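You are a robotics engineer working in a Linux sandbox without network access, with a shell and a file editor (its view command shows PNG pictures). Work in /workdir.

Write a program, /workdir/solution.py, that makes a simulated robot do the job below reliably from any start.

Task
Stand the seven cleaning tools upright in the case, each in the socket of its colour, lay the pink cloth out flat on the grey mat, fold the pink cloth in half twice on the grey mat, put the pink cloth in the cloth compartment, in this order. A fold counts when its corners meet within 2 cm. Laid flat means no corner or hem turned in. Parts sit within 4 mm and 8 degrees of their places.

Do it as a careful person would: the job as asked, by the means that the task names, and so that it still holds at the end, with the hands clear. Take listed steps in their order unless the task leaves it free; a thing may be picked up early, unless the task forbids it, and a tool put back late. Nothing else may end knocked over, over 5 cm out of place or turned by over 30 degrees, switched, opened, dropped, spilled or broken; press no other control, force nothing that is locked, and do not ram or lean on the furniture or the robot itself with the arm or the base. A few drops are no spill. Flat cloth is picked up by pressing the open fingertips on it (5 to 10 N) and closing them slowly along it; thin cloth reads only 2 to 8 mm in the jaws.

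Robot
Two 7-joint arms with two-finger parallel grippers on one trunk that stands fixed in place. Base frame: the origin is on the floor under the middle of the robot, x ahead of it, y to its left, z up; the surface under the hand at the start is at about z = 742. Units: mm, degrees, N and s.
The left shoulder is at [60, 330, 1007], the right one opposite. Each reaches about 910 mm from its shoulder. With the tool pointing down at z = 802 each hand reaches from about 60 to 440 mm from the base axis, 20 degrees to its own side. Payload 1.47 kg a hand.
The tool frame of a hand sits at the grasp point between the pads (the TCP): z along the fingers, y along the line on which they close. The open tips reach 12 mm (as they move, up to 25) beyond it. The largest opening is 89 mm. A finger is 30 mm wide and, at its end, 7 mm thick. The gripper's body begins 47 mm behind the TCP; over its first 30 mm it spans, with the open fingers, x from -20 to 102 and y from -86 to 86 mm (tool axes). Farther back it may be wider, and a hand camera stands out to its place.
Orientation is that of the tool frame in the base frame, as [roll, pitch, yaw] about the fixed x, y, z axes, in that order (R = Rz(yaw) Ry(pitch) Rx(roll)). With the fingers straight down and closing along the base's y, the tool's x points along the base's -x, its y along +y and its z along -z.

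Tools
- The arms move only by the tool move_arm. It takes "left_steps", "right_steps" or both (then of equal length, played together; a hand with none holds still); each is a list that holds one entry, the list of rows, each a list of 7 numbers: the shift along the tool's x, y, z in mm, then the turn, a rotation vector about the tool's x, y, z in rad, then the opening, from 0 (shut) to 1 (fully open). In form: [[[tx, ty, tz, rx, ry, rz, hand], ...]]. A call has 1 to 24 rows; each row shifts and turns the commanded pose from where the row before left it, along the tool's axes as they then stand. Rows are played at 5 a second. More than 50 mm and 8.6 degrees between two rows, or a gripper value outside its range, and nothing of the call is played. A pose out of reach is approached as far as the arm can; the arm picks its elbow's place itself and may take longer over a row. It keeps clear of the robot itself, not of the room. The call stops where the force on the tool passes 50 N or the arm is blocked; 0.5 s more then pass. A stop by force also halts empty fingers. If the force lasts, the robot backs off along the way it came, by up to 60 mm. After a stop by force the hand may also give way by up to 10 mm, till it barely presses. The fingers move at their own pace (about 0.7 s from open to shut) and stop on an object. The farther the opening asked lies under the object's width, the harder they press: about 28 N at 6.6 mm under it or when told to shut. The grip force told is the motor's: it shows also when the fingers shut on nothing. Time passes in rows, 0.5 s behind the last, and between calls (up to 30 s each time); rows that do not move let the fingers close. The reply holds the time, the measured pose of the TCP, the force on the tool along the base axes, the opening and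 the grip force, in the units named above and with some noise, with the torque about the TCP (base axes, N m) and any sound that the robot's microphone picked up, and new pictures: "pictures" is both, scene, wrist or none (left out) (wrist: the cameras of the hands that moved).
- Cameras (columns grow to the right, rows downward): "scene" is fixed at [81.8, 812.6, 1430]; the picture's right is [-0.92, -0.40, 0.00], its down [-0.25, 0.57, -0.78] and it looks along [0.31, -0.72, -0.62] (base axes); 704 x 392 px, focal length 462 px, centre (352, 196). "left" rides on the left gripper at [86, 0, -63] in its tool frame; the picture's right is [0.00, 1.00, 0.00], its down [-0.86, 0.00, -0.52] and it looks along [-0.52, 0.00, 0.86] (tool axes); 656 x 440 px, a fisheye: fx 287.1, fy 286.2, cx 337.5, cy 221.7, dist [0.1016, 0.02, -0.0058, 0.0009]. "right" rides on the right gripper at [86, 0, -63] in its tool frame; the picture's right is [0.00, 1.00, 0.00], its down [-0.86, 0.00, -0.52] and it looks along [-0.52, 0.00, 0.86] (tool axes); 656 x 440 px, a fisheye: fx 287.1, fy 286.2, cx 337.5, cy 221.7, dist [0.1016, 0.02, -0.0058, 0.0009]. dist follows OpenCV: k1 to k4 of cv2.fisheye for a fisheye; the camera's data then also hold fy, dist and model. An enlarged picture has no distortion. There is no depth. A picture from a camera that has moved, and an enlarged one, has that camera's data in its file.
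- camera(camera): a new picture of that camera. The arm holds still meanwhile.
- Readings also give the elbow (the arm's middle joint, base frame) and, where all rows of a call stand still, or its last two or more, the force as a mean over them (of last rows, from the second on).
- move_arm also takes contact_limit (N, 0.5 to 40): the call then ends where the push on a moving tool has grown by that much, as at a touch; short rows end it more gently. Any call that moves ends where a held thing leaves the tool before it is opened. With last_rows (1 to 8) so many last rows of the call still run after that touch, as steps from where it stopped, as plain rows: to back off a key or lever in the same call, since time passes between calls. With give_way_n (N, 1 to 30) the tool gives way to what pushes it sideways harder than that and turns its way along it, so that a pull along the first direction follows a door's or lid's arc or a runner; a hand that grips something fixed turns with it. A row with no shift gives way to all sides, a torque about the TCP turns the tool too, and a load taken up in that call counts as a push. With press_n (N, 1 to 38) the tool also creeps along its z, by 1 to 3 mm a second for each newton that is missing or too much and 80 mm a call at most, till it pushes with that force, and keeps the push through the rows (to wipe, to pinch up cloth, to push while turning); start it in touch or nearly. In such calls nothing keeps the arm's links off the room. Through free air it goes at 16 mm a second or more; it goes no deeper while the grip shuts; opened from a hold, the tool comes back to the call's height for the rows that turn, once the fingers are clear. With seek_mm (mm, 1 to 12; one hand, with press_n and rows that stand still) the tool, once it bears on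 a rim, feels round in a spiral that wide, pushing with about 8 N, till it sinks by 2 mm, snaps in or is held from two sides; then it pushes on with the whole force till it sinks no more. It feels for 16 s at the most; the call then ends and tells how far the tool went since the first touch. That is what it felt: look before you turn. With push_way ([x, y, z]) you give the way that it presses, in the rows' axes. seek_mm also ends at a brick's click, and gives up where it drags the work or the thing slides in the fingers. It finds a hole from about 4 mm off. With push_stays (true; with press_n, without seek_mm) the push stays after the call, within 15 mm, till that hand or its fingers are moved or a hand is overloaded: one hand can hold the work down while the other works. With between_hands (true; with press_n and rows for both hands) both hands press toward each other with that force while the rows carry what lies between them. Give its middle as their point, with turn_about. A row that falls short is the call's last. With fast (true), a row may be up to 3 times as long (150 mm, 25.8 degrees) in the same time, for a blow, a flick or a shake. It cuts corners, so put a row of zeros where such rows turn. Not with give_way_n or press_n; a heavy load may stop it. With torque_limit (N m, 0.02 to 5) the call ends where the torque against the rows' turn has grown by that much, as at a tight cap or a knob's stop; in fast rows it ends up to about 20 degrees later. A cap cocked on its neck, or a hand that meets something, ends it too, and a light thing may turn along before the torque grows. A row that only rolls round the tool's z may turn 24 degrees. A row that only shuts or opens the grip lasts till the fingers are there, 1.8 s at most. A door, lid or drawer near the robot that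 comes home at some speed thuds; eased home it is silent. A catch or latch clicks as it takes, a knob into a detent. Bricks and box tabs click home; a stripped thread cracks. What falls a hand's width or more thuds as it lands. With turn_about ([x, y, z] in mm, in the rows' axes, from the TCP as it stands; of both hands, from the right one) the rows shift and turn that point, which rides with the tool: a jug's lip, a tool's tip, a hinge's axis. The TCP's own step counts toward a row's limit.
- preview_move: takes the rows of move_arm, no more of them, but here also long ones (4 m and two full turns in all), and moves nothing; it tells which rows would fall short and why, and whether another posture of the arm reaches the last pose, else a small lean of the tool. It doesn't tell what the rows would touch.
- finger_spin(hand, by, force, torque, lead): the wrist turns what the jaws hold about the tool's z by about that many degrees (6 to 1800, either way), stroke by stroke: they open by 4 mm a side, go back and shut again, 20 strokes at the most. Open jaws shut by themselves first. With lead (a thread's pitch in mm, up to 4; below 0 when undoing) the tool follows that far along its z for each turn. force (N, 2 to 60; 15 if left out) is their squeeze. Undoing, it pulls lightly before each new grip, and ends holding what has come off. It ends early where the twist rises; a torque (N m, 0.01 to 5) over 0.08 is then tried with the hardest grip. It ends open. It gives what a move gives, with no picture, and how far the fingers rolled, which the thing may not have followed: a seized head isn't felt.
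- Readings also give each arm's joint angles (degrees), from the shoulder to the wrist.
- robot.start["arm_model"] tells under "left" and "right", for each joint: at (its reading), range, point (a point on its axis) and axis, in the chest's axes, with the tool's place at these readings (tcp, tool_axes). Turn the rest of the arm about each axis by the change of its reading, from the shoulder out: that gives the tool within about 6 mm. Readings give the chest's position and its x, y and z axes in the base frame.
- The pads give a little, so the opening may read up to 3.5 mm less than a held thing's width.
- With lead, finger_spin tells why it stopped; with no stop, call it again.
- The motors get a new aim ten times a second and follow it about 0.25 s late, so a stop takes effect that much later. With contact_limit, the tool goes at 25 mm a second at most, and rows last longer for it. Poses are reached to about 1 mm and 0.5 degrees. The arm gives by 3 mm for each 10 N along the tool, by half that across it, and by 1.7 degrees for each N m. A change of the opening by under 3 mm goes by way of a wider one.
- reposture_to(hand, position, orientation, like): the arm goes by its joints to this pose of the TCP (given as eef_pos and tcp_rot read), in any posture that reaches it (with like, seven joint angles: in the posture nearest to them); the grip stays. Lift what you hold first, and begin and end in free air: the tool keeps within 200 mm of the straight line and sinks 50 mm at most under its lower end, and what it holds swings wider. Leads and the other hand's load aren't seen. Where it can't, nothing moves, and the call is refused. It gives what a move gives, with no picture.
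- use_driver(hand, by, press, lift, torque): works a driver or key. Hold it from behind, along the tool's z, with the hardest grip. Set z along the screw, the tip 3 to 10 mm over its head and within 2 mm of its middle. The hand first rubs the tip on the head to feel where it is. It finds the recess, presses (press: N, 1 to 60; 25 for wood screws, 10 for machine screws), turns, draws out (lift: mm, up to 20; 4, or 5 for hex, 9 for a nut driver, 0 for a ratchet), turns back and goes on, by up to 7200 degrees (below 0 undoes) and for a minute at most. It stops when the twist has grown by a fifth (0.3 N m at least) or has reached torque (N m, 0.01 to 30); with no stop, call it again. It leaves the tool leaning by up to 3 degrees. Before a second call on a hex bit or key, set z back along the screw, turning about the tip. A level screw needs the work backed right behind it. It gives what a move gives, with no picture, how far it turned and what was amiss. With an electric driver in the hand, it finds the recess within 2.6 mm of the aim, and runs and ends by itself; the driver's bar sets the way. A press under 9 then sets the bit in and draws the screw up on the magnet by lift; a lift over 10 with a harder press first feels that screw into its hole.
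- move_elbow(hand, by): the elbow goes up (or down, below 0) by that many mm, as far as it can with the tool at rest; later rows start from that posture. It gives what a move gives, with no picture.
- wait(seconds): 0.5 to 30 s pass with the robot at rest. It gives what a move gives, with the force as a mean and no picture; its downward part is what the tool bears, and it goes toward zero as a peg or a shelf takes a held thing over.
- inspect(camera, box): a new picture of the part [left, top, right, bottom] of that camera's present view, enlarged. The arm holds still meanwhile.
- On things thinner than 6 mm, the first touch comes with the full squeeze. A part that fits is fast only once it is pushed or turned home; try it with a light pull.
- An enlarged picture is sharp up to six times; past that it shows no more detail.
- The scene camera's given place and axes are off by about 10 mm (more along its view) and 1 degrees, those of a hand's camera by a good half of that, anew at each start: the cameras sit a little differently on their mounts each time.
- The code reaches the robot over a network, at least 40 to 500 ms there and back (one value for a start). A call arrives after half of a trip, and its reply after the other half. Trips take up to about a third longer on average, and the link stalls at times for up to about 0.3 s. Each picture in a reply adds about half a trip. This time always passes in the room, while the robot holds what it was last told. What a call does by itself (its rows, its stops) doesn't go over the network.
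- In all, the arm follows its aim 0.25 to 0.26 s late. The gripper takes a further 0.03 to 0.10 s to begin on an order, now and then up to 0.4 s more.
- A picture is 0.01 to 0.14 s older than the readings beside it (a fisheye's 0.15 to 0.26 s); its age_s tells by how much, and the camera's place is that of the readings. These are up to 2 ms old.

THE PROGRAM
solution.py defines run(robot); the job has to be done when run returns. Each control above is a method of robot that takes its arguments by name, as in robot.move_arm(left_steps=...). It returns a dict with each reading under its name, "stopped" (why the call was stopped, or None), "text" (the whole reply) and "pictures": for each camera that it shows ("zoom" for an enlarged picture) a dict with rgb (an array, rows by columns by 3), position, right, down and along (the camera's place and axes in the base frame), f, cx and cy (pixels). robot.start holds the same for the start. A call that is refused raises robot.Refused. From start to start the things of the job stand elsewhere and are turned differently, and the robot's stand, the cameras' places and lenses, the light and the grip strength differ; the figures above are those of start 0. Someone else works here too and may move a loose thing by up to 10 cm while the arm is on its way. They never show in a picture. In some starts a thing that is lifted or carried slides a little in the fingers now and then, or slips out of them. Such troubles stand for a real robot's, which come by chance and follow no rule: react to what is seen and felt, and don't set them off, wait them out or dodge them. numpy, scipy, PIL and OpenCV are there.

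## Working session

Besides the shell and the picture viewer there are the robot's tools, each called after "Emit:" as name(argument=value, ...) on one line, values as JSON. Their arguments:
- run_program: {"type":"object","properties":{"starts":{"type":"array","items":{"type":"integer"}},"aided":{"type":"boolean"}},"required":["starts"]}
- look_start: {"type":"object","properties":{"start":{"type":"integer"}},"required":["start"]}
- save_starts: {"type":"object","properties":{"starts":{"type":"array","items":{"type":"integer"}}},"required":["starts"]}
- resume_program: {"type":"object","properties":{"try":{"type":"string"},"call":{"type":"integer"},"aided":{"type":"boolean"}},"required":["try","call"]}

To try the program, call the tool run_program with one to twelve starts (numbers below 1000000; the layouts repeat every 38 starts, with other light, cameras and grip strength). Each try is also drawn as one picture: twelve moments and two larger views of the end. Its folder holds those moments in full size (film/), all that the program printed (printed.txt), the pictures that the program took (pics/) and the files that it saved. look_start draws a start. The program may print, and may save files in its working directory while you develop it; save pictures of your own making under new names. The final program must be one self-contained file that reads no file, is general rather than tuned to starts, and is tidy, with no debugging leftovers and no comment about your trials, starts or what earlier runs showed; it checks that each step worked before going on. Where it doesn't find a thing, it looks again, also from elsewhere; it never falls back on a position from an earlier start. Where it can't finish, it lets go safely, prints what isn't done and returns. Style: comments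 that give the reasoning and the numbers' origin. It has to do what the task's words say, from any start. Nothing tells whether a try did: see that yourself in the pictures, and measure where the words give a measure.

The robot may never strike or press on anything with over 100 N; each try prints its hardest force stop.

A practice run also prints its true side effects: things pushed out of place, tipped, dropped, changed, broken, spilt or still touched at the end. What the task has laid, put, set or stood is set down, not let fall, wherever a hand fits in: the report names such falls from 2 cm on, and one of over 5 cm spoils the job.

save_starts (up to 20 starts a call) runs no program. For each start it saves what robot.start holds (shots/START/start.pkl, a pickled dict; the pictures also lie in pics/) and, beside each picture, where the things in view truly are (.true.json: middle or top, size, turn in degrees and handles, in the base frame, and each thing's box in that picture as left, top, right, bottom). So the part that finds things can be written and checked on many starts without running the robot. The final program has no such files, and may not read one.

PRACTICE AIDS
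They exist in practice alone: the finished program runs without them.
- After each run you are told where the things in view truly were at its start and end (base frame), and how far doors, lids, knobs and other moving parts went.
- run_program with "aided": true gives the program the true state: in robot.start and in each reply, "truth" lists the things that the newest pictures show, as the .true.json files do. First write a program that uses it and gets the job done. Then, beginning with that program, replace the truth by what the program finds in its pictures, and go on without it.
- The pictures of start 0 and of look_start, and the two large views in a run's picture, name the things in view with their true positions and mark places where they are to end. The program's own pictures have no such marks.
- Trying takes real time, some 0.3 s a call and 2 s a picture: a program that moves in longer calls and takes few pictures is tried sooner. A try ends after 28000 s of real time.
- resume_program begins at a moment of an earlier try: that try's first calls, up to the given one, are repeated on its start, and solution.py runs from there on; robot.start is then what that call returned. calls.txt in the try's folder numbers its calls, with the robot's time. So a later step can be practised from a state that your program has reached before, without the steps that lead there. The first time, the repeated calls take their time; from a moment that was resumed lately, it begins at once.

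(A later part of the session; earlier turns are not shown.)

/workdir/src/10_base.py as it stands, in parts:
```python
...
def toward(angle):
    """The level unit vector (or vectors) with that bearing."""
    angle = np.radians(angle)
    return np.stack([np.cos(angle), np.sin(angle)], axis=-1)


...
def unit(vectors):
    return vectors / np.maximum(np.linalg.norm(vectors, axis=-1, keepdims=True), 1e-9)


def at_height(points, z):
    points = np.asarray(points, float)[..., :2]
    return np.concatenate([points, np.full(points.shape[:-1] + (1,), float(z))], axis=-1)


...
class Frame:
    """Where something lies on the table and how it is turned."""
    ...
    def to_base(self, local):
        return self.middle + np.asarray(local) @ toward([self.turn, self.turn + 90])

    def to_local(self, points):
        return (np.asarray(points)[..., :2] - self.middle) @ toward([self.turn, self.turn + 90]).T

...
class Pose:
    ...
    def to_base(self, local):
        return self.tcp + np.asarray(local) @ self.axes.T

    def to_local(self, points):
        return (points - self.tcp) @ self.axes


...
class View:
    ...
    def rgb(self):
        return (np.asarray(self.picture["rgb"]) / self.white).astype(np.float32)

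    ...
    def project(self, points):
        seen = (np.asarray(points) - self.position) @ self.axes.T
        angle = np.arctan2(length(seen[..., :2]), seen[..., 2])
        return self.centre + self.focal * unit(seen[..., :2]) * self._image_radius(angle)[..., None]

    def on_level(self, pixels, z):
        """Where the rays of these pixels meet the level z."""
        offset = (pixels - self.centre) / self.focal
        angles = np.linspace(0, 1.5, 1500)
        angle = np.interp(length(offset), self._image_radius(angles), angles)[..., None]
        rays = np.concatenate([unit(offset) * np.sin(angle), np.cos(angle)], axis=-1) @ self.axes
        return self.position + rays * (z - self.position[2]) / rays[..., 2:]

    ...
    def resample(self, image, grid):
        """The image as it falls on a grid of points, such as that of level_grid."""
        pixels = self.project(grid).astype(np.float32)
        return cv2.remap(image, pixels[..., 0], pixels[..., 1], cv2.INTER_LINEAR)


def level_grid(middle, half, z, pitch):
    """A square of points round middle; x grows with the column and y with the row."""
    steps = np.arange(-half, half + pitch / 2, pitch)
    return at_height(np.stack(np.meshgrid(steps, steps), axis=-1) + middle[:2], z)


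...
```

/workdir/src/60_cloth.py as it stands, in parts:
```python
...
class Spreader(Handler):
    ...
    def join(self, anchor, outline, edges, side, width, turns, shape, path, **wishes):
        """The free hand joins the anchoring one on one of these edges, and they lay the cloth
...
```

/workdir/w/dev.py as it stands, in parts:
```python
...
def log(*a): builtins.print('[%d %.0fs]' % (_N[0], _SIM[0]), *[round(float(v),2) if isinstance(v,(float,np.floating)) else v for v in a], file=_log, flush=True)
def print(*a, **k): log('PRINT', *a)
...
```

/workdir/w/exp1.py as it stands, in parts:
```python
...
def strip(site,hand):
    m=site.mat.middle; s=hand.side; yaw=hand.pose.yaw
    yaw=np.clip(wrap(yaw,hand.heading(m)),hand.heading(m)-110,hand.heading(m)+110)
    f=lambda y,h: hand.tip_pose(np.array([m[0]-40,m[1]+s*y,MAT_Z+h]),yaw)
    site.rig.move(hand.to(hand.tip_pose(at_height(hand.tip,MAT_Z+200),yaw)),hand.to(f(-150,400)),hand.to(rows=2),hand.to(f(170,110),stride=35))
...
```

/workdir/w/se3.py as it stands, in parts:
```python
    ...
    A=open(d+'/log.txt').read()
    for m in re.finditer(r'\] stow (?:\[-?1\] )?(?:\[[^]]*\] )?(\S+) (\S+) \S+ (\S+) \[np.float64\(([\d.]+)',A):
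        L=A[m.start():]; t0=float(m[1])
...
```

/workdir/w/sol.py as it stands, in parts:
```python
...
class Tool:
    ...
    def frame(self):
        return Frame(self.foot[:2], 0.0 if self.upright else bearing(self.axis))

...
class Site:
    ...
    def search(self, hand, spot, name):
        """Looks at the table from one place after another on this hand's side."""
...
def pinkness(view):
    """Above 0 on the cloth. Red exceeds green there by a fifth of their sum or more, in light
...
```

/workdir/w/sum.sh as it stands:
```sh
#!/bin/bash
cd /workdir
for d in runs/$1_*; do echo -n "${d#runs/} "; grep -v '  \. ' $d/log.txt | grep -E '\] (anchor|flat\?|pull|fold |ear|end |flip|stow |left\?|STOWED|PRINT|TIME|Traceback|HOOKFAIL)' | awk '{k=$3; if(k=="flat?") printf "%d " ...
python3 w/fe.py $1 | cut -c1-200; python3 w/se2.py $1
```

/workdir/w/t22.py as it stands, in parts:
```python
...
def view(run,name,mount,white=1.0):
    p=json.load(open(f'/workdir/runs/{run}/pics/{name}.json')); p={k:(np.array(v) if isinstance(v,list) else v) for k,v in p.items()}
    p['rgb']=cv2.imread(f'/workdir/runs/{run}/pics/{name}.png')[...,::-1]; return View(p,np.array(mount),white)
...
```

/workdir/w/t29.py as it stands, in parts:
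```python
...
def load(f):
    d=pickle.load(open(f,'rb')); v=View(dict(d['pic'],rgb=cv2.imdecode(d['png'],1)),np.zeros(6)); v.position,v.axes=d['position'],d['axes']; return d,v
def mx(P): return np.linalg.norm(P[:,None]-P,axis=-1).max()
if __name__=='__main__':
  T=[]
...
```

```bash
cd /workdir; w/sum.sh 099; grep -h VIEW runs/099_*/log.txt | awk '{$1=$2=""; printf "%s;", $0}' | cut -c1-2500
```

```text
099_268 30 Ar1 83 p101 fold flip stow left?0.0 STOWEDTrue <[282546s] The kit is packed.> 
099_270 25 Al1 83 p101 p101 ear 101 fold flip stow left?0.66 <[279600s] a corner of the cloth stayed on the mat> stow left?0.0 STOWEDTrue <[350740s] The kit is packed.> 
099_273 33 Ar1 86 p102 p102 fold flip stow STOWEDTrue <[297539s] The kit is packed.> 
099_276 27 Ar1 75 p91 p102 p102 fold flip stow left?1.0 <[276462s] a corner of the cloth stayed on the mat> stow left?0.0 STOWEDTrue <[348574s] The kit is packed.> 
099_281 27 Ar1 80 p100 p100 fold flip stow left?0.0 STOWEDTrue <[297618s] The kit is packed.> 
099_287 26 Ar1 75 p91 p96 p97 p98 p100 TIME 
099_290 27 Ar1 47 Ar-1 42 Ar-1 84 TIME 
099_293 27 Ar1 71 p94 p95 p92 p99 p100 p<[227415s] stopped in row 3 (left hand): the held thing left the tool; > 97 E85 TIME 
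099_295 27 Ar-1 84 p102 <[148274s] there is no room to pull the cloth smooth> 102 p102 p102 p102 p98 fold 83 p99 p101 fold 81 TIME 
099_296 27 Ar1 <[120249s] stopped in row 11 (left hand): the held thing left the tool;> 42 Ar-1 80 p101 fold 82 TIME 
099_297 26 Ar1 <[104192s] stopped in row 23 (right hand): the force on the tool passed> <[107199s] While letting go: stopped in row 4 (left hand): the force on the tool> <[113210s] While letting go: stopped in row 2 (right hand): the force on the too> 32 EAr1 41 Ar1 71 TIME 
099_303 27 Ar-1 43 Al-1 <[173321s] the left arm fell short> 22 Ar1 <[215392s] the cloth is not where it was laid> 23 Ar1 TIME 

099_268 [12,12] g3.0 g3.4 o6 o6 F1:6 [5,-1,3][5,3,3] s[125,127,274,275] m7 F2:10 [[5,-1,2],[3,-4,7],[0,-3,10]] s[126,132,134,143] m4
099_270 [12,12] g3.4 g3.4 o11 o12 F1:13 [-5,2,8][3,8,11] s[124,127,275,280] m3 F2:8 [[-4,5,2],[-4,2,3],[-5,4,6]] s[129,129,140,141] m3
099_273 [12,12] g3.3 g2.7 o7 o13 F1:14 [-2,-3,0][-5,-3,13] s[127,129,277,279] m5 F2:11 [[2,2,1],[-4,1,4],[4,2,11]] s[129,130,141,142] m4
099_276 [11,11] g3.1 g2.5 o4 o3 F1:3 [0,2,1][3,0,1] s[122,144,272,276] m7 F2:7 [[-1,2,1],[-7,0,3],[-4,3,3]] s[135,141,142,142] m4
099_281 [12,12] g3.7 g3.3 o8 o8 F1:9 [1,1,1][3,2,9] s[124,126,272,276] m9 F2:13 [[1,1,2],[7,3,10],[3,4,13]] s[125,128,139,142] m1
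099_295 [12,12] g8.4 g2.7 F1:0 
099_295 [12,12] g9.0 g2.7 F1:0 
099_296 [12,12] g10.5 g4.4 F1:0 
099_268 0.0 3.6 P 10 (-10,  1, 1) ( -6,  4, 3) ( -5,  0, 8) ( -8, -1,11) |H 27 [ -2. -12. -25.] |S 28 (  0,  4, 2) (  6, -8,11) ( 13,-18,14)
099_270 0.0 4.2 P  8 ( -4,  0, 1) (-11,  0, 3) ( -8, -2, 4) (-10, -1, 7) |H 39 [-26. -21. -39.] |S 17 ( -4, -9, 3) ( -1,-17, 0) ( -1,-15, 6)
099_270 0.0 7.3 P 23 (-16,  2,12) (-12, 12,16) (-13,  0,20) (-16, -1,35) |H 39 [-26. -21. -39.] |S 17 ( -4, -9, 3) ( -1,-17, 0) ( -1,-15, 6)
099_273 0.0 3.7 P 11 (-11, -1, 1) (-11,  2, 2) (-14, -3, 5) ( -9,  3,12) |H 30 [-11. -25. -30.] |S 12 (  0,  8, 0) (  2,  1, 8) (  5,  5,10)
099_276 0.0 5.2 P  7 ( -4,  2, 1) ( -6,  3, 2) ( -8, -3, 4) ( -8,  1, 4) |H  9 [-7.  1. -8.] |S 13 (  1,  6, 5) (  8, -5, 5) (  5,  2, 7)
099_276 0.0 4.0 P 14 ( -8,  7, 1) (-13,  5, 5) ( -8, 13, 6) (-14,  0, 7) |H  9 [-8. -7.  1.] |S 13 (  5,  2, 7) (  1,  6, 5) (  8, -5, 5)
099_281 0.0 6.6 P 13 ( -8, -3, 1) ( -8, -2, 3) ( -6,  4,11) ( -9,  2,14) |H 28 [-12. -19. -28.] |S 13 (  0,  2, 4) (  3,  0, 9) (  4,  1,13)
  VIEW m 0 144 1 285;  VIEW m 0 15 16 283;  VIEW m 65 67 41 282;  VIEW m -65 -66 41 345;  VIEW n 0 20 1 282;  VIEW n 0 -24 29 284;  NOVIEW 65;  VIEW n -65 -64 42 282;  VIEW m 0 -147 0 282;  VIEW m 0 -8 16 280;  VIEW m 65 69 41 279;  VIEW m -65 -69 40 341;  VIEW n 0 39 1 282;  VIEW n 0 2 42 279;  VIEW n 65 36 18 283;  VIEW n -65 -47 30 279;  VIEW m 0 -31 1 285;  VIEW m 0 7 17 284;  VIEW m 65 63 42 284;  VIEW m -65 -68 41 344;  VIEW n 0 110 1 285;  VIEW n 0 17 33 283;  VIEW n 65 63 42 285;  VIEW n -65 -79 24 286;  VIEW m 0 88 1 276;  VIEW m 0 8 17 274;  VIEW m 65 67 42 274;  VIEW m -65 -65 41 336;  VIEW n 0 -57 1 276;  VIEW n 0 -23 32 275;  VIEW n 65 85 21 277;  VIEW n -65 -61 42 275;  VIEW m 0 -65 1 272;  VIEW m 0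 0 16 274;  VIEW m 65 66 41 275;  VIEW m -65 -65 43 334;  VIEW n 0 167 1 273;  VIEW n 0 -15 36 274;  VIEW n 65 77 12 273;  VIEW n -65 -64 40 274;
```

```bash
cd /workdir; awk -F'[][ ]' '$2>=92 && $2<=116' runs/099_start297/log.txt | cut -c1-260; ls runs/099_start297 | tr '\n' ' '
```

```text
[92 160s]   . e_arm 1  3r L [493.9 -61.  945. ] F[-0.1 -0.1  0.4] g89.0/0 J[ -1  12  44 120 -17  27  12]  
[93 163s]   . e_arm 7  5r L [ 656.9 -150.6  840.2] F[1.1 1.2 0.1] g44.8/0 J[ 28  53  20  70 -41  37  46]  
[95 166s]   . e_arm 4  3r L [ 659.4 -163.6  783.9] F[ 0.2  0.2 -0.3] g44.8/0 J[ 31  61  16  64 -42  35  48]  
[96 167s]   . e_arm 1  3r L [ 660.  -163.4  775. ] F[-1.  -0.3  0.2] g44.8/0 J[ 31  62  16  64 -42  34  48]  
[97 169s]   . e_arm 8 {'press_n': 8.0} 6r L [ 664.6 -165.6  772.2] F[-3.1  0.9  6.7] M[-4 -9  1] rot[27.9  0.3] g45.0/1 J[ 31  64  17  62 -42  34  47]  
[98 176s]   . e_arm 12 {'press_n': 8.0} 17r L [ 667.3 -166.7  772.9] F[-0.9  0.5  8.5] M[ 5 -2  0] rot[28.3  0.4] g3.2/28 J[ 31  64  16  61 -42  34  47]  
[99 177s]   . e_arm 4  5r L [ 665.4 -165.1  793.5] F[ 0.8 -0.1  0.8] g3.2/28 J[ 31  62  17  62 -41  36  46]  
[99 177s] pinched l 3.2 corner [-8.3  1.  -9.6]
[100 183s]   . e_arm 24  20r L [449.4 -78.9 996.2] F[ 1.6 -0.1 -1.2] g3.2/28 J[-11  21  62 101 -12  60 -37] R [ 425.7 -234.2  996.1] F[-1.  -0.6  0. ] g3.3/28 J[ 13 -20  -4 134  12  65 -86]  
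[101 184s]   . e_arm 24 {'contact_limit': 2} 4r L [450.5 -75.3 996.6] F[-0.1 -0.9 -0.6] g3.2/28 J[-12  20  62 102 -11  60 -37] R [ 426.9 -236.6  997.2] F[-0.3  0.3 -0.9] g3.3/28 J[ 12 -20  -4 133  12  66 -86]  stopped in row 2 (left hand): the force on the too
[102 185s]   . e_arm 1  3r L [449.9 -77.5 996.2] F[ 1.6  0.9 -0.5] g3.2/28 J[-11  20  62 101 -11  60 -37] R [ 426.9 -235.9  997. ] F[-2.9 -2.4  0.6] g3.3/28 J[ 13 -20  -4 133  12  66 -87]  
[102 185s] taut 300.0 148.56
[103 187s]   . e_arm 7  6r L [363.9 -77.1 996.7] F[ 5.4  0.5 -0.6] g3.2/28 J[-22  -1  72 115  11  57 -45] R [ 341.3 -234.4  996.4] F[-4.3 -0.1 -0.9] g3.3/28 J[ 13 -39  -2 147  11  70 -83]  
[104 192s]   . e_arm 23  20r L [662.9 -80.  790.1] F[1.6 1.7 2.3] g3.2/27 J[ 12  78  46  37 -18  72 -52] R [ 650.3 -228.1  797.6] F[-1.  -1.3 -2.3] g3.3/28 J[  9  52  -4  66  13  81 -95]  stopped in row 23 (right hand): the force on the tool passed its limit a
[104 192s] PRINT Setback: stopped in row 23 (right hand): the force on the tool passed its limit at 52 N (the readings are from after the stop) (hand on the other arm); the commanded pose is now the measured one
[105 194s]   . elbow 0  4r L [657.2 -80.7 781.1] F[ 0.4 -0.8  1.8] g3.2/28 J[ 13  76  40  39 -11  70 -53]  
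[106 197s]   . e_arm 12  11r L [ 657.1  -78.7 1002.4] F[10.4  5.   0.3] g3.2/28 J[ 21  45  26  53 -19  70 -38] R [ 640.6 -226.9 1009. ] F[-11.2  -5.4  -1. ] g3.3/28 J[ 15  22  -6  82   3  75 -89]  
[107 199s]   . e_arm 4  7r L [ 710.9  -77.8 1018.9] F[ 3.1 -3.   3.6] g3.2/28 J[ 20  52  26  42 -18  67 -41] R [ 702.2 -218.7 1030.5] F[-3.8 -1.6 -4.4] g3.3/28 J[ 15  35  -6  58   0  82 -92]  stopped in row 4 (left hand): the force on the tool passed its limit
[107 199s] PRINT While letting go: stopped in row 4 (left hand): the force on the tool passed its limit at 52 N (the readings are from after the stop) (hand on the other arm); the commanded pose is now the measured one
[108 200s]   . e_arm 1  4r L [ 714.3  -69.7 1003.7] F[15.1 -0.3  3.6] g3.2/28 J[ 20  50  24  49 -20  62 -37] R [ 702.4 -212.9 1016.8] F[-15.2   0.3  -4.3] g3.3/28 J[ 13  38  -5  55   2  85 -95]  
[109 201s]   . e_arm 1  4r L [ 710.7  -77.5 1007. ] F[31.1 -1.3 20. ] g3.2/28 J[ 20  50  25  47 -18  63 -37] R [ 705.8 -220.2 1025.7] F[-30.7   0.7 -21.3] g3.3/28 J[ 14  37  -6  56   1  84 -96]  
[110 205s]   . e_arm 16  16r L [542.5 -71.  774.9] F[ 3.  16.4 25. ] g3.3/27 J[ 25  42  20  93 -27  44 -24] R [ 486.2 -204.7  802.2] F[  2.2 -10.7   1.5] g3.3/28 J[ 15  13  -1 130  10  41 -89]  
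[111 207s]   . e_arm 5  6r L [529.7 -70.6 771.2] F[ 8.4 11.7  7.4] g20.3/1 J[ 23  43  22  93 -24  46 -25] R [ 484.6 -205.   804.9] F[ -6.7 -12.   -5.1] g19.9/0 J[ 16  12  -1 130   8  41 -88]  
[112 208s]   . e_arm 4  4r L [534.5 -71.3 861.9] F[14.7 16.1  3.3] g20.1/0 J[ 23  34  23  92 -21  54 -28] R [ 490.5 -203.7  892.9] F[-16.  -16.2  -3.3] g19.9/0 J[ 15   3  -2 126   8  53 -88]  
[113 210s]   . e_arm 2  2r L [527.  -72.8 904.9] F[-1.7 -0.5  4.6] g20.1/0 J[ 24  31  24  88 -19  61 -28]  stopped in row 2 (right hand): the force on the tool passed its limit at 50 N (the readings are from after the
[113 210s] PRINT While letting go: stopped in row 2 (right hand): the force on the tool passed its limit at 50 N (the readings are from after the stop); the commanded pose is now the measured one
[114 211s]   . e_arm 1  1r L [529.  -67.  897.7] F[0.9 0.8 0.6] g20.1/0 J[ 24  32  23  88 -20  62 -27]  
[115 212s]   . e_arm 2  1r L [530.  -65.7 949.5] F[-0.2  0.  -0.4] g20.1/0 J[ 24  29  24  83 -18  69 -29]  
[116 215s]   . e_arm 14  3r L [ 358.   498.8 1032.5] F[ 0.3 -0.6 -0.5] g88.8/0 J[-18 -27 -10 131  -5  76   0]  
calls.txt film film.png log.txt o0061.pkl o0061.png o0065.pkl o0065.png o0091.pkl o0091.png o0123.pkl o0123.png o0127.pkl o0127.png o0151.pkl o0151.png o0172.pkl o0172.png o0194.pkl o0194.png o0198.pkl o0198.png o0223.pkl o0223.png o0243.pkl o0243.png o0264.pkl o0264.png pics printed.txt solution.py 
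```

```bash
cd /workdir; python3 w/mont.py 8 220 $(for s in 268 270 273 276 281; do ls runs/099_start$s/m0*.png runs/099_start$s/n0*.png; done)
```

```text
(no output)
```

View /workdir/w/a.png

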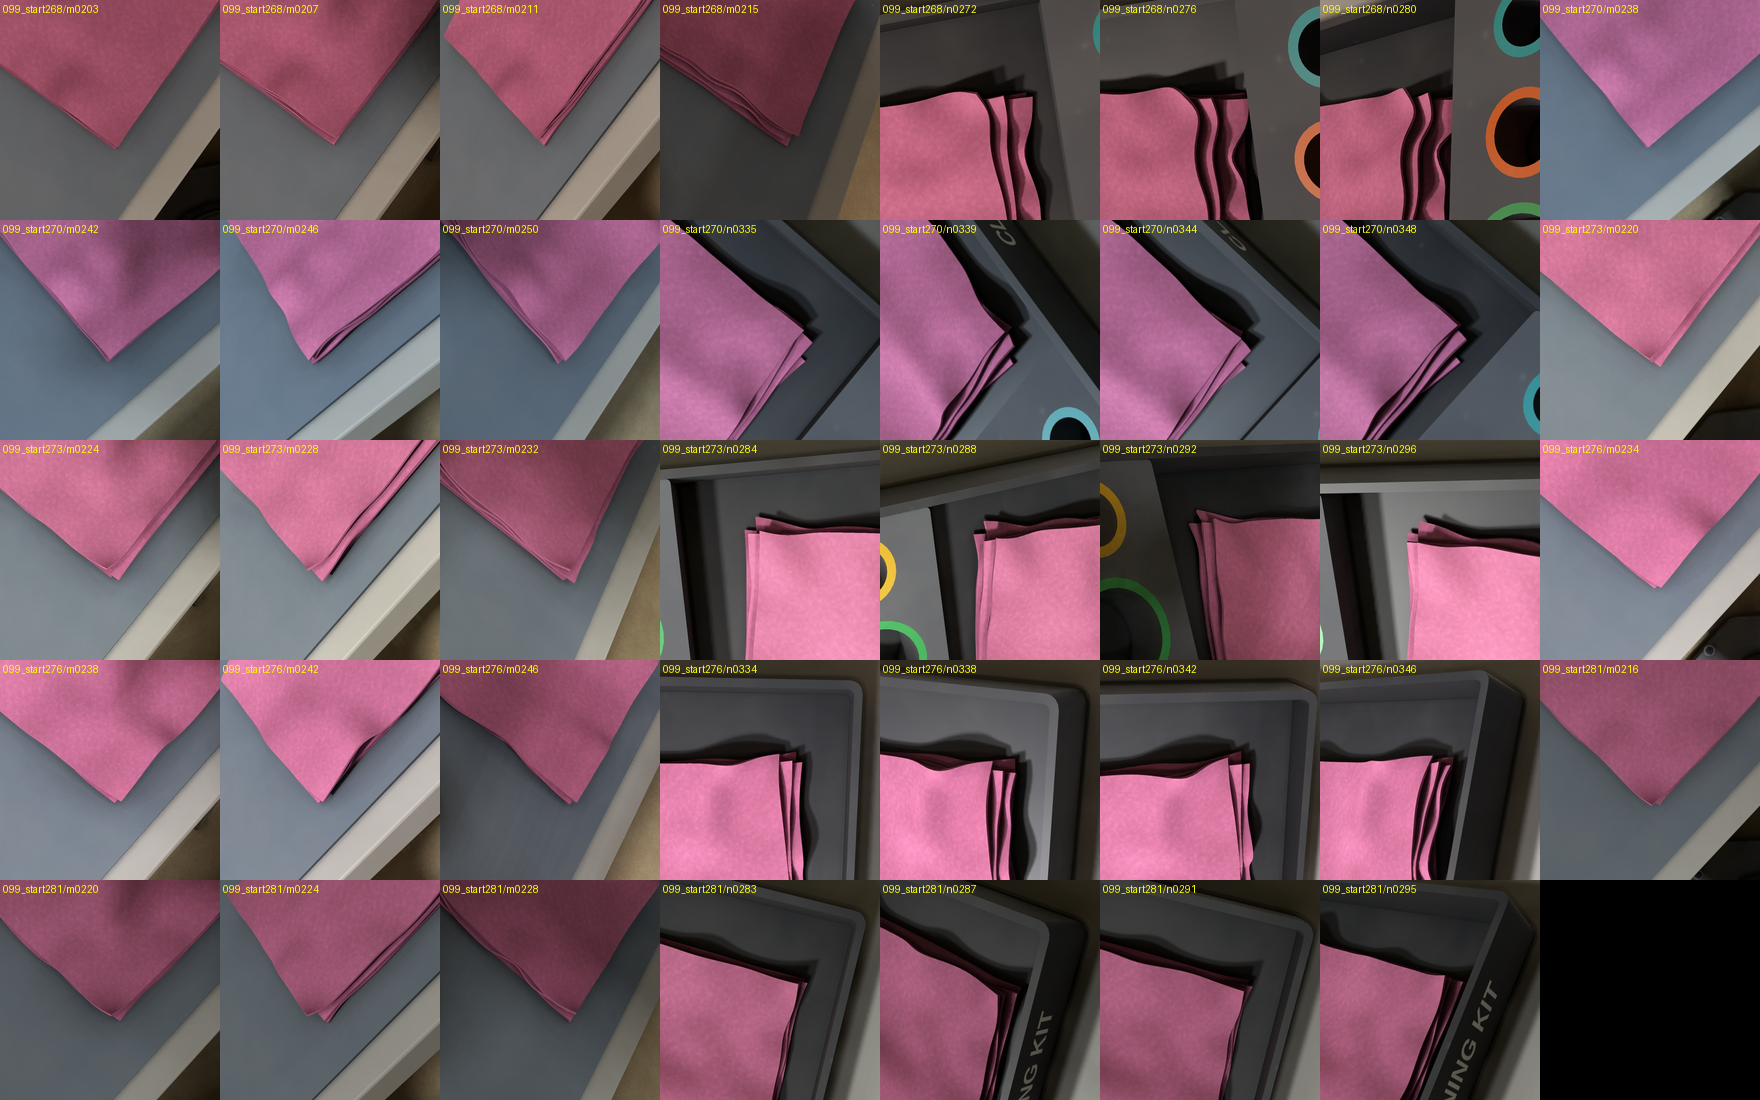

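```bash
cd /workdir; for s in 290 303 296; do echo == $s; grep -v '  \. ' runs/099_start$s/log.txt | grep -E 'anchor|far |apex|pinched|taut|PRINT|flat\?|outline' | cut -c1-170 | sed 's/truth.*//; s/np.float64//g; s/array//g'; done; python3 w/mont.py 7 250 $(for s in 290 303; do ls runs/099_start$s/o0*.png; done)
```

```text
== 290
[61 106s] outline area 0.27 open 0.26 top 792.0 
[61 106s] flat? 0.27 [110.4 179.7 192.9 113.1] [ 6.1 15.4  8.9 13.4]
[65 111s] outline area 0.27 open 0.26 top 792.0 
[75 124s] anchor right 1 [622.7 -34.2]
[85 143s] pinched r 7.3 corner [-19.6 -15.5  22.8]
[93 166s] outline area 0.36 open 0.33 top 914.0 
[93 166s] far 265.8 [((0.8), ([265.5, -11.2]), ([103. , 141.5]))] [(0.04), (0.06), (0.04), (0.06)]
[101 188s] pinched l 2.5 corner [-24.1 -31.8  18.6]
[104 199s] taut 300.0 292.11
[113 216s] outline area 0.44 open 0.44 top 775.0 
[113 216s] apex -1 0.34 186.99 [195.5  40.5] 0.03
[120 230s] outline area 0.47 open 0.46 top 765.0 
[120 230s] flat? 0.47 [226.9 351.3 190.3  87.3] [ 1.4 18.3 17.1  0.6]
[124 233s] outline area 0.47 open 0.46 top 765.0 
[133 246s] anchor right -1 [689.2 -65.5]
[142 267s] pinched r 2.3 corner [-45.  -36.5  18.9]
[148 284s] outline area 0.18 open 0.2 top 907.0 
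[148 284s] far 165.12 [((0.58), ([160.6,  32.7]), ([41. , 30.5]))] [(1.15), (0.7), (1.06), (0.25)]
[156 303s] pinched l 8.6 corner [19.9  9.8  4.9]
[160 311s] taut 300.0 178.71
[168 326s] outline area 0.43 open 0.42 top 777.0 
[168 326s] apex 1 0.83 241.2 [238.5 128.5] 0.08
[168 326s] apex -1 0.83 241.2 [238.5 128.5] 0.09
[176 348s] pinched l 2.2 corner [-20.1 -27.4   4.3]
[179 356s] taut 245.0 224.07
[189 378s] outline area 0.42 open 0.41 top 778.0 
[189 378s] flat? 0.42 [143.  106.5 262.  256.1] [22.4  1.1 12.3  6.4]
[193 382s] outline area 0.42 open 0.41 top 778.0 
[202 395s] anchor right -1 [ 657.1 -143.5]
[212 418s] pinched r 3.1 corner [-30.2  20.3  14.9]
[220 442s] outline area 0.42 open 0.38 top 903.0 
[220 442s] far 291.71 [((0.72), ([285.1,  61.8]), ([ 52. , 144.5]))] [(0.55), (0.06), (0.55), (0.06)]
[228 461s] pinched l 2.4 corner [-29.9  10.9  17.6]
[231 470s] taut 300.0 310.38
[239 485s] outline area 0.46 open 0.46 top 772.0 
[239 485s] apex 1 2.77 240.27 [191. 263.] 0.05
[239 485s] apex -1 2.77 240.27 [191. 263.] 0.5
[247 507s] pinched l 2.2 corner [-27.  -29.3  19.2]
[250 514s] taut 245.0 239.28
[260 537s] outline area 0.84 open 0.82 top 764.0 
[260 537s] flat? 0.84 [227.6 275.7 232.7 276.6] [11.2  3.2  1.1  2.6]
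== 303
[60 95s] outline area 0.27 open 0.26 top 793.0 
[60 95s] flat? 0.27 [172.4 153.3  92.7 181.3] [17.4 25.9 15.5 13.9]
[64 98s] outline area 0.27 open 0.26 top 793.0 
[74 110s] anchor right -1 [ 672.6 -122.2]
[83 130s] pinched r 2.6 corner [ 17.4 -35.3  22.3]
[90 147s] outline area 0.39 open 0.31 top 907.0 
[90 147s] far 273.46 [((0.87), ([270.3,  41.2]), ([ 86., 163.]))] [(0.2), (0.13), (0.21), (0.13)]
[98 164s] pinched l 2.5 corner [-15.4  40.3   4.3]
[102 174s] taut 300.0 295.04
[111 189s] outline area 0.36 open 0.36 top 788.0 
[111 189s] apex -1 0.15 232.84 [54.  66.5] 0.27
[111 189s] apex -1 0.97 150.6 [56.5 90.5] 0.06
[119 208s] pinched l 2.6 corner [ 12.9 -16.   14.6]
[122 216s] taut 245.0 125.9
[132 236s] outline area 0.43 open 0.42 top 788.0 
[132 236s] flat? 0.43 [242.  114.6 250.7 137. ] [6.6 4.  1.1 2.6]
[136 239s] outline area 0.43 open 0.42 top 788.0 
[146 251s] anchor left -1 [522.9 -73.5]
[157 278s] pinched l 2.9 corner [25.5 14.2 24.3]
[164 295s] outline area 0.26 open 0.22 top 909.0 
[164 295s] far 194.95 [((0.26), ([178. ,  26.7]), ([20.5, 41. ]))] [(0.05), (0.99), (1.0), (0.56)]
[172 316s] pinched r 2.8 corner [-25.    6.8  19.7]
[173 321s] PRINT Setback: the left arm fell short
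[186 347s] outline area 0.22 open 0.21 top 795.0 
[186 347s] flat? 0.22 [ 91.  146.8  98.3 208.9] [12.1  1.8 16.5 10.7]
[190 350s] outline area 0.22 open 0.21 top 795.0 
[199 360s] anchor right 1 [ 526.2 -123.3]
[208 375s] pinched r 3.9 corner [-30.8   7.7  37.9]
[215 392s] PRINT Setback: the cloth is not where it was laid
[228 419s] outline area 0.23 open 0.22 top 790.0 
[228 419s] flat? 0.23 [151.8 102.2 160.5 123.5] [18.5  2.1 13.2 18.7]
[232 421s] outline area 0.23 open 0.22 top 790.0 
[241 432s] anchor right 1 [ 534.9 -159.2]
[250 449s] pinched r 3.2 corner [17.   2.4 13.3]
== 296
[60 106s] outline area 0.27 open 0.26 top 795.0 
[60 106s] flat? 0.27 [178.1 210.5 164.7  72.4] [20.2 11.6 33.9  4.3]
[64 111s] outline area 0.27 open 0.26 top 795.0 
[73 124s] anchor right 1 [510.4 -31.4]
[82 144s] pinched r 2.8 corner [-11.5 -23.3  17.3]
[89 165s] outline area 0.35 open 0.3 top 910.0 
[89 165s] far 277.57 [((0.83), ([275.6, -32.7]), ([82.5, 96. ]))] [(0.05), (0.03), (0.04), (0.02)]
[97 190s] pinched l 2.6 corner [-24.6  32.3  20.2]
[102 202s] taut 300.0 277.42
[110 219s] outline area 0.51 open 0.51 top 781.0 
[110 219s] apex 1 0.46 229.12 [199. 202.] 0.04
[110 219s] apex -1 0.46 229.12 [199. 202.] 0.07
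[118 242s] pinched l 6.9 corner [-28.9   5.9  16.4]
[120 249s] PRINT Setback: stopped in row 11 (left hand): the held thing left the tool; the commanded pose is now the measured one
[133 279s] outline area 0.42 open 0.4 top 787.0 
[133 279s] flat? 0.42 [115.9 240.7 133.9 295.1] [34.1 21.8 34.8  7.9]
[137 284s] outline area 0.42 open 0.4 top 787.0 
[146 297s] anchor right -1 [568.2  41.2]
[155 319s] pinched r 3.8 corner [ 15.  -15.9  14.8]
[162 336s] outline area 0.44 open 0.36 top 904.0 
[162 336s] far 279.04 [] [(0.13), (0.12)]
[170 361s] pinched l 2.7 corner [-15.3  24.2   5.6]
[173 368s] taut 300.0 294.82
[181 383s] outline area 0.44 open 0.44 top 771.0 
[181 383s] apex 1 4.77 238.23 [202.5  59. ] 0.06
[181 383s] apex -1 4.77 238.23 [202.5  59. ] 0.66
[189 406s] pinched l 2.5 corner [-22.5 -30.9  24.8]
[192 413s] taut 245.0 234.91
[202 434s] outline area 0.8 open 0.77 top 768.0 
[202 434s] flat? 0.8 [216.7 278.4 221.4 270.2] [2.5 1.  5.  1.9]
[219 465s] outline area 1.01 open 0.99 top 756.0 
[219 465s] flat? 1.01 [277.  273.9 278.8 276.7] [0.3 0.8 4.5 2.9]
[231 498s] pinched l 10.5 corner [-18.2 103.9  11.8]
[231 498s] pinched r 4.4 corner [  32.3 -101.4   14.2]
[241 514s] outline area 0.82 open 0.8 top 773.0 
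[241 514s] flat? 0.82 [217.6 280.6 232.9 275.5] [2.4 5.2 7.3 5.1]
```

View /workdir/w/a.png

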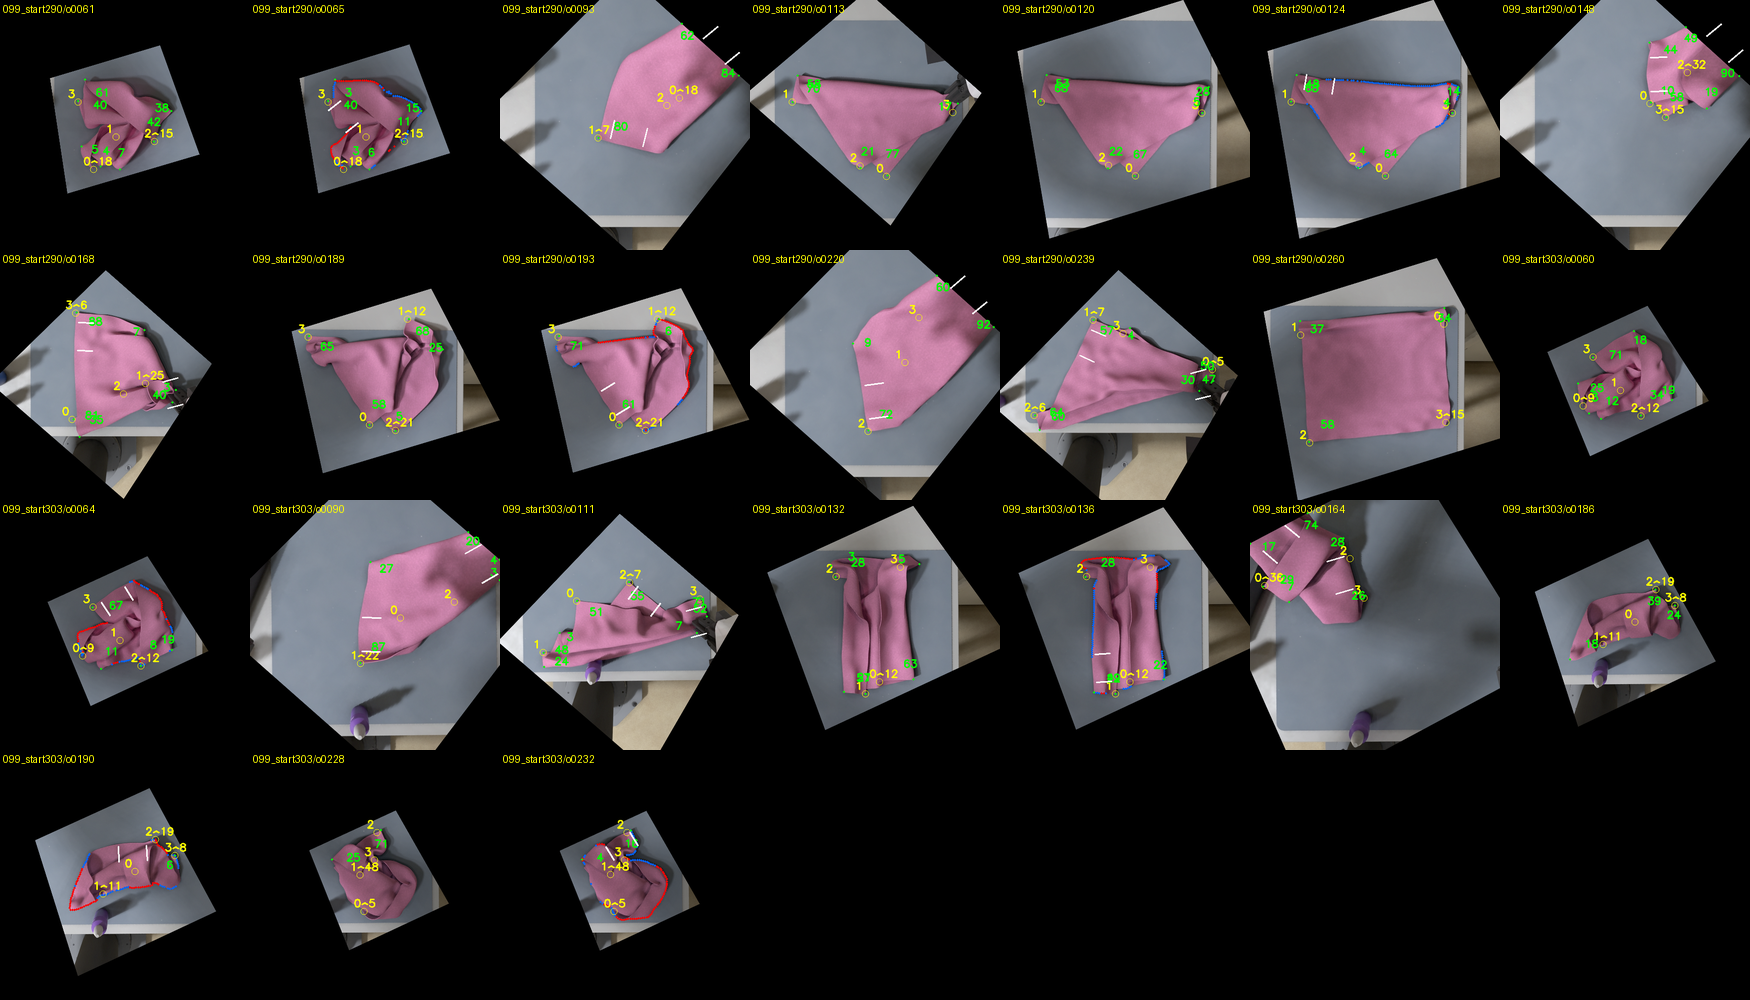

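```bash
cd /workdir; cat > w/rounds.py <<'E'
import sys,re,glob
for d in sorted(sum([glob.glob(f'/workdir/runs/{a}_*') for a in sys.argv[1:]],[])):
    out=[];on=False
    for l in open(d+'/log.txt'):
        t=l.split('] ',1)[-1].strip(); w=t.split()
        if not w: continue
        if w[0]=='anchor': on=True; out.append('| %s%s'%(w[1][0],w[2]))
        if not on: continue
        if w[0]=='pinched':
            c=[float(x) for x in re.search(r'\[(.*)\]',t)[1].split()]; out.append('g%s/%d'%(w[2],(c[0]**2+c[1]**2+(c[2]-22)**2)**.5))
        if w[0]=='far': out.append('far%d'%float(w[1]))
        if w[0]=='taut': out.append('T%d'%float(w[2]))
        if w[0]=='apex': out.append('a%s'%w[1])
        if w[0]=='PRINT': out.append('<%s>'%t[15:40])
        if w[0]=='flat?': out.append('=%d'%(100*float(w[1]))); on=False
    print(d.split('/')[-1].replace('start',''),' '.join(out))
E
python3 w/rounds.py 087 094 097 098 099 | sed 's/a1 a-1/A/g' | cut -c1-330
```

```text
087_130 | r1 g2.7/55 far232 far210 far220 g2.0/22 T259 A =50 | r1 g2.4/28 far317 far303 far302 <the second hand found no > =41 | r1 g2.7/19 far301 far247 far295 <the second hand found no > =41 | r1 g2.4/82 far263 g2.2/16 T286 A g3.2/22 T244 =73
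087_45 | r1 g2.2/31 far285 g2.6/37 T295 A g2.3/12 T224 =79
087_64 | r-1 g3.2/34 far270 g1.9/41 T293 a-1 a1 g2.9/35 T220 =85 | r1 g3.3/19 <the cloth hangs bunched u> =32 | r1 g2.3/49 far205 g2.6/36 T198 A g2.5/26 T200 =35 | r1 g2.8/38 far223 g2.9/38 T255 A g2.9/39 T223 =54
087_66 | r1 g3.1/30 far278 g2.4/37 T269 A g2.7/28 T232 =81
087_67 | r-1 g2.4/36 far281 g4.2/31 T275 A g2.5/40 T182 =62
087_68 | r1 g2.1/26 far286 g10.7/30 T304 A g3.0/38 T231 =80
087_69 | r1 g3.5/39 far198 g3.6/16 T246 A g2.8/26 T201 =62 | r-1 g9.8/35 far295 g2.9/33 T306 A g2.7/27 T233 =82
087_72 | r1 g2.3/32 far282 g2.5/39 T288 A g2.8/35 T220 =82
087_75 | r-1 g2.3/35 far286 g2.6/25 T301 a1 g2.7/21 T231 =34 | r1 g2.4/19 far252 g3.3/25 T261 A g3.2/40 T240 =47 | r-1 g2.9/34 far204 g2.9/18 T196 A g2.3/32 T259 =45 | r1 g2.5/54 far236 g2.0/31 T297 A g3.3/50 T206 =77
087_88 | r1 g3.1/42 far225 g2.4/25 T294 A g2.6/35 T217 =67
087_91 | r1 g2.9/30 far255 g2.2/36 T282 A g2.5/32 T216 =76
087_94 | r-1 g2.6/47 far248 g10.5/34 T287 A g2.6/35 T217 =81
094_152 | r1 g10.2/63 far240 g2.5/39 T278 A g2.5/33 T213 =72
094_153 | r1 g3.8/37 far234 g2.5/21 T273 A g3.7/33 T222 =71
094_155 | r1 g2.9/35 far269 g3.1/36 T289 A g9.9/4 T228 =84
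094_157 | r1 g10.0/20 far302 g2.9/39 T304 A g2.5/7 T234 =78
094_160 | r1 g3.5/36 far262 g2.2/37 T271 A g3.0/26 T211 =73
094_163 | r1 g4.1/15 far281 g2.3/37 T285 A g10.5/18 T221 =77
094_165 | r-1 g3.4/40 far300 g3.4/43 T299 A g2.8/29 T223 =87
094_168 | r1 g2.7/40 far258 g2.4/21 T294 A g2.1/42 T177 =73 | r1 g10.0/28 far253 far158 far270 <the second hand found no > =43
094_171 | r1 g2.4/22 far283 g2.6/30 T304 a-1 g3.2/41 T130 =34 | r1 g8.2/45 far276 g9.1/27 T290 A g2.3/26 T250 =78
094_178 | r-1 g3.8/37 far289 g2.8/25 T296 A g10.5/31 T228 =80
094_183 | r1 g4.3/41 far176 g4.3/14 T206 A g2.3/34 T203 =55
094_188 | r1 g2.8/33 far235 g2.5/29 T258 A g2.4/28 T138 =65
097_154 | r1 g2.2/34 far294 g2.6/39 T289 A g9.0/16 T227 =80
097_156 | l1 g2.1/39 far258 g4.0/30 T272 a1 g9.4/30 T216 =78
097_158 | r1 g2.9/27 far263 g2.4/43 T269 a-1 a1 g2.5/37 T216 =73
097_161 | r1 g2.8/41 far273 g2.4/35 T274 A g3.4/16 T218 =75 | l-1 g4.0/60 <the cloth is not where it> =24 | r1 g4.1/45 far199 g10.7/23 T226 =31
097_164 | r1 g4.0/24 far240 g3.0/31 T250 A A g2.3/38 T185 =54 | r1 g2.6/21 far284 g9.3/22 T296 A g2.8/33 T182 =72
097_170 | r-1 g2.3/43 far258 g10.7/29 T292 A g2.4/29 T223 =85 | r1 g2.5/36 far284 g2.3/32 T296 A g3.0/38 T236 =82
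097_172 | r-1 g2.7/53 far246 g2.9/40 T272 A g2.5/32 T212 =60 | l-1 g2.4/41 far292 g7.3/29 T302 A g2.9/34 T237 =84
097_175 | r1 g2.8/32 far253 g2.4/39 T275 A g10.7/15 T214 =76
097_180 | r1 g2.7/30 far293 g2.6/26 T311 a1 g2.3/31 T224 =83 | r1 g2.9/30 far311 g11.0/32 T324 a1 g3.9/25 T240 =84
097_184 | r1 g2.5/30 far280 g2.5/24 T296 A g2.7/24 T223 =77
097_186 | r1 g2.8/29 far263 g2.5/32 T284 A g2.3/31 T220 =79 | l-1 g2.8/94 <the cloth hangs bunched u> =23 | r1 g3.6/42 far148 g2.1/64 T223 =32 | r1 g2.4/30
097_206 | r1 g2.3/48 far284 far237 far260 g2.9/40 T272 A =55 | r1 g10.3/30 far289 <stopped in row 4 (left ha> =28 | r1 g3.4/50 far212 far198 far222 <the second hand found no > =35 | r1 g3.2/28 far291 g2.7/31 T323 A g3.8/27 T188 =57 | r1 g2.8/31 far305 far245 far299 g3.0/41 T294 a-1 =44
098_238 | r1 g2.6/40 far266 g2.3/36 T292 A g3.1/16 T225 =83
098_242 | r1 g2.8/23 far306 g2.1/40 T304 A g2.4/19 T243 =88
098_244 | r1 g2.9/29 far231 far210 far216 g2.5/32 T258 A a1 g2.6/37 T245 =41 | l-1 g3.3/19 far188 far171 far184 <the second hand found no > <ting go: the left hand ca> <ting go: the left hand ca> <ting go: the left hand ca> =32
098_245 | r-1 g2.4/36 far266 g1.9/35 T297 a1 g2.4/39 T232 =84
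098_249 | r1 g4.7/25 far261 g3.2/19 T251 A g2.1/34 T201 =67
098_250 | r1 g6.8/25 far284 g2.7/27 T295 A g3.3/21 T228 =81
098_252 | r1 g3.5/17 far259 g2.9/30 T276 A g2.5/31 T205 =67 | r1 g2.2/41 far169 g1.6/53 T189 a1 g9.3/21 T183 =28 | r1 g3.2/64
098_253 | r1 g2.9/33 far170 g3.2/27 T153 A g3.3/38 T138 =31 | l-1 g2.5/52 far234 g3.6/47 T223 =65 | r-1 g3.9/27
098_255 | r1 g3.1/13 far250 g3.0/37 T273 a-1 =41 | r1 g2.8/40 far287 g1.9/31 T301 A g2.9/31 T232 =77
098_261 | r1 g3.6/35 far263 g2.4/33 T289 =36 | r1 g2.7/43 far263 g2.6/29 T273 A g2.4/34 T233 =85
098_263 | r1 g3.6/31 far267 g10.9/28 T292 A g2.6/27 T223 =77
098_282 | r1 g1.6/31 far233 far217 far237 g2.5/28 T275 A a1 g2.1/20 <the right wrist can't tur> =31 | r1 g1.9/38 far304 far280 far303 g2.4/15 T324 A g7.9/36 T233 =85
099_268 | r1 g2.3/35 far280 g3.0/27 T288 A g2.9/13 T225 =83
099_270 | l1 g1.9/35 far264 g2.3/23 T279 A g9.8/18 T213 =83
099_273 | r1 g1.9/36 far293 g2.9/31 T301 A g2.9/29 T227 =86
099_276 | r1 g2.7/23 far276 g2.5/28 T307 a-1 a1 g10.3/30 T218 =75
099_281 | r1 g2.4/30 far282 g2.3/40 T272 A g3.0/20 T224 =80
099_287 | r1 g4.1/29 far259 g7.6/27 T274 A g2.2/39 T189 =75
099_290 | r1 g7.3/25 far265 g2.5/40 T292 a-1 =47 | r-1 g2.3/58 far165 g8.6/28 T178 A g2.2/38 T224 =42 | r-1 g3.1/37 far291 g2.4/32 T310 A g2.2/39 T239 =84
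099_293 | r1 g3.3/12 far257 g2.3/31 T273 A g2.2/44 T181 =71
099_295 | r-1 g2.7/35 far272 g1.9/40 T288 A g2.5/33 T230 =84
099_296 | r1 g2.8/26 far277 g2.6/40 T277 A g6.9/30 <stopped in row 11 (left h> =42 | r-1 g3.8/23 far279 g2.7/32 T294 A g2.5/38 T234 =80
099_297 | r1 g3.3/40 far183 g3.2/32 T148 <stopped in row 23 (right > <ting go: stopped in row 4> <ting go: stopped in row 2> =32 | r1 g3.9/43 far171 g1.9/42 T222 A g3.0/31 T189 =41 | r1 g2.1/34 far291 g3.0/39 T271 A g2.3/37 T188 =71
099_303 | r-1 g2.6/39 far273 g2.5/46 T295 a-1 a-1 g2.6/21 T125 =43 | l-1 g2.9/29 far194 g2.8/26 <the left arm fell short> =22 | r1 g3.9/35 <the cloth is not where it> =23 | r1 g3.2/19
```

```bash
cd /workdir; sed -n '/^class View/,/^class \|^def /p' src/10_base.py | head -90; grep -n "def level_grid" -A8 src/10_base.py; grep -n "def peak" -A4 src/10_base.py; cat > w/t30.py <<'E'
from t29 import *
def tips(view,frame,z,TH=0.045,dbg=None):
    pitch=.25
    local=level_grid(np.array([20.,0]),50,z,pitch)[...,:2]; grid=at_height(frame.to_base(local),z)
    pink=view.resample(pinkness(view),grid)>0
    light=np.log(view.resample(view.rgb.sum(axis=2),grid)+30)
    edge=np.zeros(pink.shape)
    for s in (1,-1):
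        u,v=np.moveaxis(Frame(np.zeros(2),45*s).to_local(level_grid(np.zeros(2),5,0,pitch)),-1,0)
        k=v*np.exp(-(u/2.5)**2-(v/.6)**2); k/=k[k>0].sum()
        edge=np.maximum(edge,np.abs(cv2.filter2D(light,-1,k)))
    plain=pink&(edge<TH)
    x,y,_=np.moveaxis(level_grid(np.zeros(2),24,0,1),-1,0)
    wedge=(np.abs(y)<=.7*x).astype('u1')
    p1=cv2.erode(plain.astype('u1'),np.ones((4,4),'u1'))[::4,::4]
    free=cv2.erode(p1,wedge,borderValue=1)>0
    L=local[::4,::4][free]
    top=L[np.argmin(L[:,0])]-[2.5,0] if len(L) else np.array([50.,0])
    P=local[cv2.morphologyEx(pink.astype('u1'),cv2.MORPH_OPEN,np.ones((3,3),'u1'))>0]; P=P[P[:,0]<P[:,0].min()+22]
    T=np.array([top]+[P[np.argmin(P@toward(a))] for a in (-32,0,32)])
    B=at_height(frame.to_base(T),z); r=unit(view.position-B[0]); B=B-np.outer(B@r,r)
    if dbg is not None:
        im=view.resample(view.rgb,grid); im=np.ascontiguousarray(np.clip(im*230/np.percentile(im[...,0],90),0,255).astype('u1')[...,::-1]); im[pink&~plain]//=np.array([1,1,3],'u1')
        px=lambda p:tuple(np.rint((p-[-30,-50])/pitch).astype(int).tolist())
        for c in dbg[0]: cv2.circle(im,px(frame.to_local(view.on_level(view.project(c),z))),3,(0,255,255),-1)
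        for i,t in enumerate(T): cv2.circle(im,px(t),7,(0,255,0) if i else (255,255,255),2)
        dbg.append(cv2.resize(im[20:380,:360],(200,200),interpolation=cv2.INTER_AREA))
    return mx(B)
if __name__=='__main__':
  T=[]
  for r in sys.argv[1:]:
    for f in sorted(glob.glob(f'/workdir/runs/{r}*/[mn]0*.pkl')):
        D,v=load(f); v.white=D['white']; dbg=[D['truth']]
        s=tips(v,Frame(D['at'][:2],D['out']+180),D['z']+6,dbg=dbg); im=dbg[1]
        cv2.putText(im,'%s %s %d/%d'%(f.split('/')[-2][9:],f[-9],s,mx(D['truth'])),(2,14),0,.5,(255,255,255),1); T.append(im)
  T+=[0*T[0]]*(-len(T)%8)
  cv2.imwrite('/workdir/w/a.png',np.vstack([np.hstack(T[i:i+8]) for i in range(0,len(T),8)]))
E
cd w; time python3 t30.py 099
```

```text
class View:
    """A picture with its camera, corrected by mount (a shift and a turn in the camera's axes)
    and by white (the colour in which it shows a neutral surface)."""

    def __init__(self, picture, mount, white=1.0):
        self.picture, self.white = picture, white
        given = np.array([picture["right"], picture["down"], picture["along"]])
        self.position = picture["position"] + mount[:3] @ given
        self.axes = Rotation.from_rotvec(mount[3:] @ given, degrees=True).apply(given)
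        self.focal = np.array([picture["f"], picture.get("fy", picture["f"])])
        self.centre = np.array([picture["cx"], picture["cy"]]) - 0.75       # as array indices
        self.size = np.array(picture["rgb"].shape[1::-1])

    @cached_property
    def rgb(self):
        return (np.asarray(self.picture["rgb"]) / self.white).astype(np.float32)

    def _image_radius(self, angle):
        if self.picture.get("model") != "fisheye":
            return np.tan(np.minimum(angle, 1.5))
        return angle * np.polyval([*self.picture["dist"][::-1], 1.0], angle ** 2)

    def project(self, points):
        seen = (np.asarray(points) - self.position) @ self.axes.T
        angle = np.arctan2(length(seen[..., :2]), seen[..., 2])
        return self.centre + self.focal * unit(seen[..., :2]) * self._image_radius(angle)[..., None]

    def on_level(self, pixels, z):
        """Where the rays of these pixels meet the level z."""
        offset = (pixels - self.centre) / self.focal
        angles = np.linspace(0, 1.5, 1500)
        angle = np.interp(length(offset), self._image_radius(angles), angles)[..., None]
        rays = np.concatenate([unit(offset) * np.sin(angle), np.cos(angle)], axis=-1) @ self.axes
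        return self.position + rays * (z - self.position[2]) / rays[..., 2:]

    def shows(self, points):
        pixels = self.project(points)
        return np.all((pixels >= 0) & (pixels <= self.size - 1), axis=-1)

    def sample(self, image, points):
        """A one-channel image's values where these points appear (0 outside the picture)."""
        pixels = self.project(points)
        return map_coordinates(image, [pixels[..., 1], pixels[..., 0]], order=1)

    def resample(self, image, grid):
        """The image as it falls on a grid of points, such as that of level_grid."""
        pixels = self.project(grid).astype(np.float32)
        return cv2.remap(image, pixels[..., 0], pixels[..., 1], cv2.INTER_LINEAR)


def level_grid(middle, half, z, pitch):
243:def level_grid(middle, half, z, pitch):
244-    """A square of points round middle; x grows with the column and y with the row."""
245-    steps = np.arange(-half, half + pitch / 2, pitch)
246-    return at_height(np.stack(np.meshgrid(steps, steps), axis=-1) + middle[:2], z)
247-
248-
249-def peak(image):
250-    return np.unravel_index(np.argmax(image), image.shape)
251-
249:def peak(image):
250-    return np.unravel_index(np.argmax(image), image.shape)
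251-
252-
real	0m3.925s
user	0m3.844s
sys	0m0.281s
```

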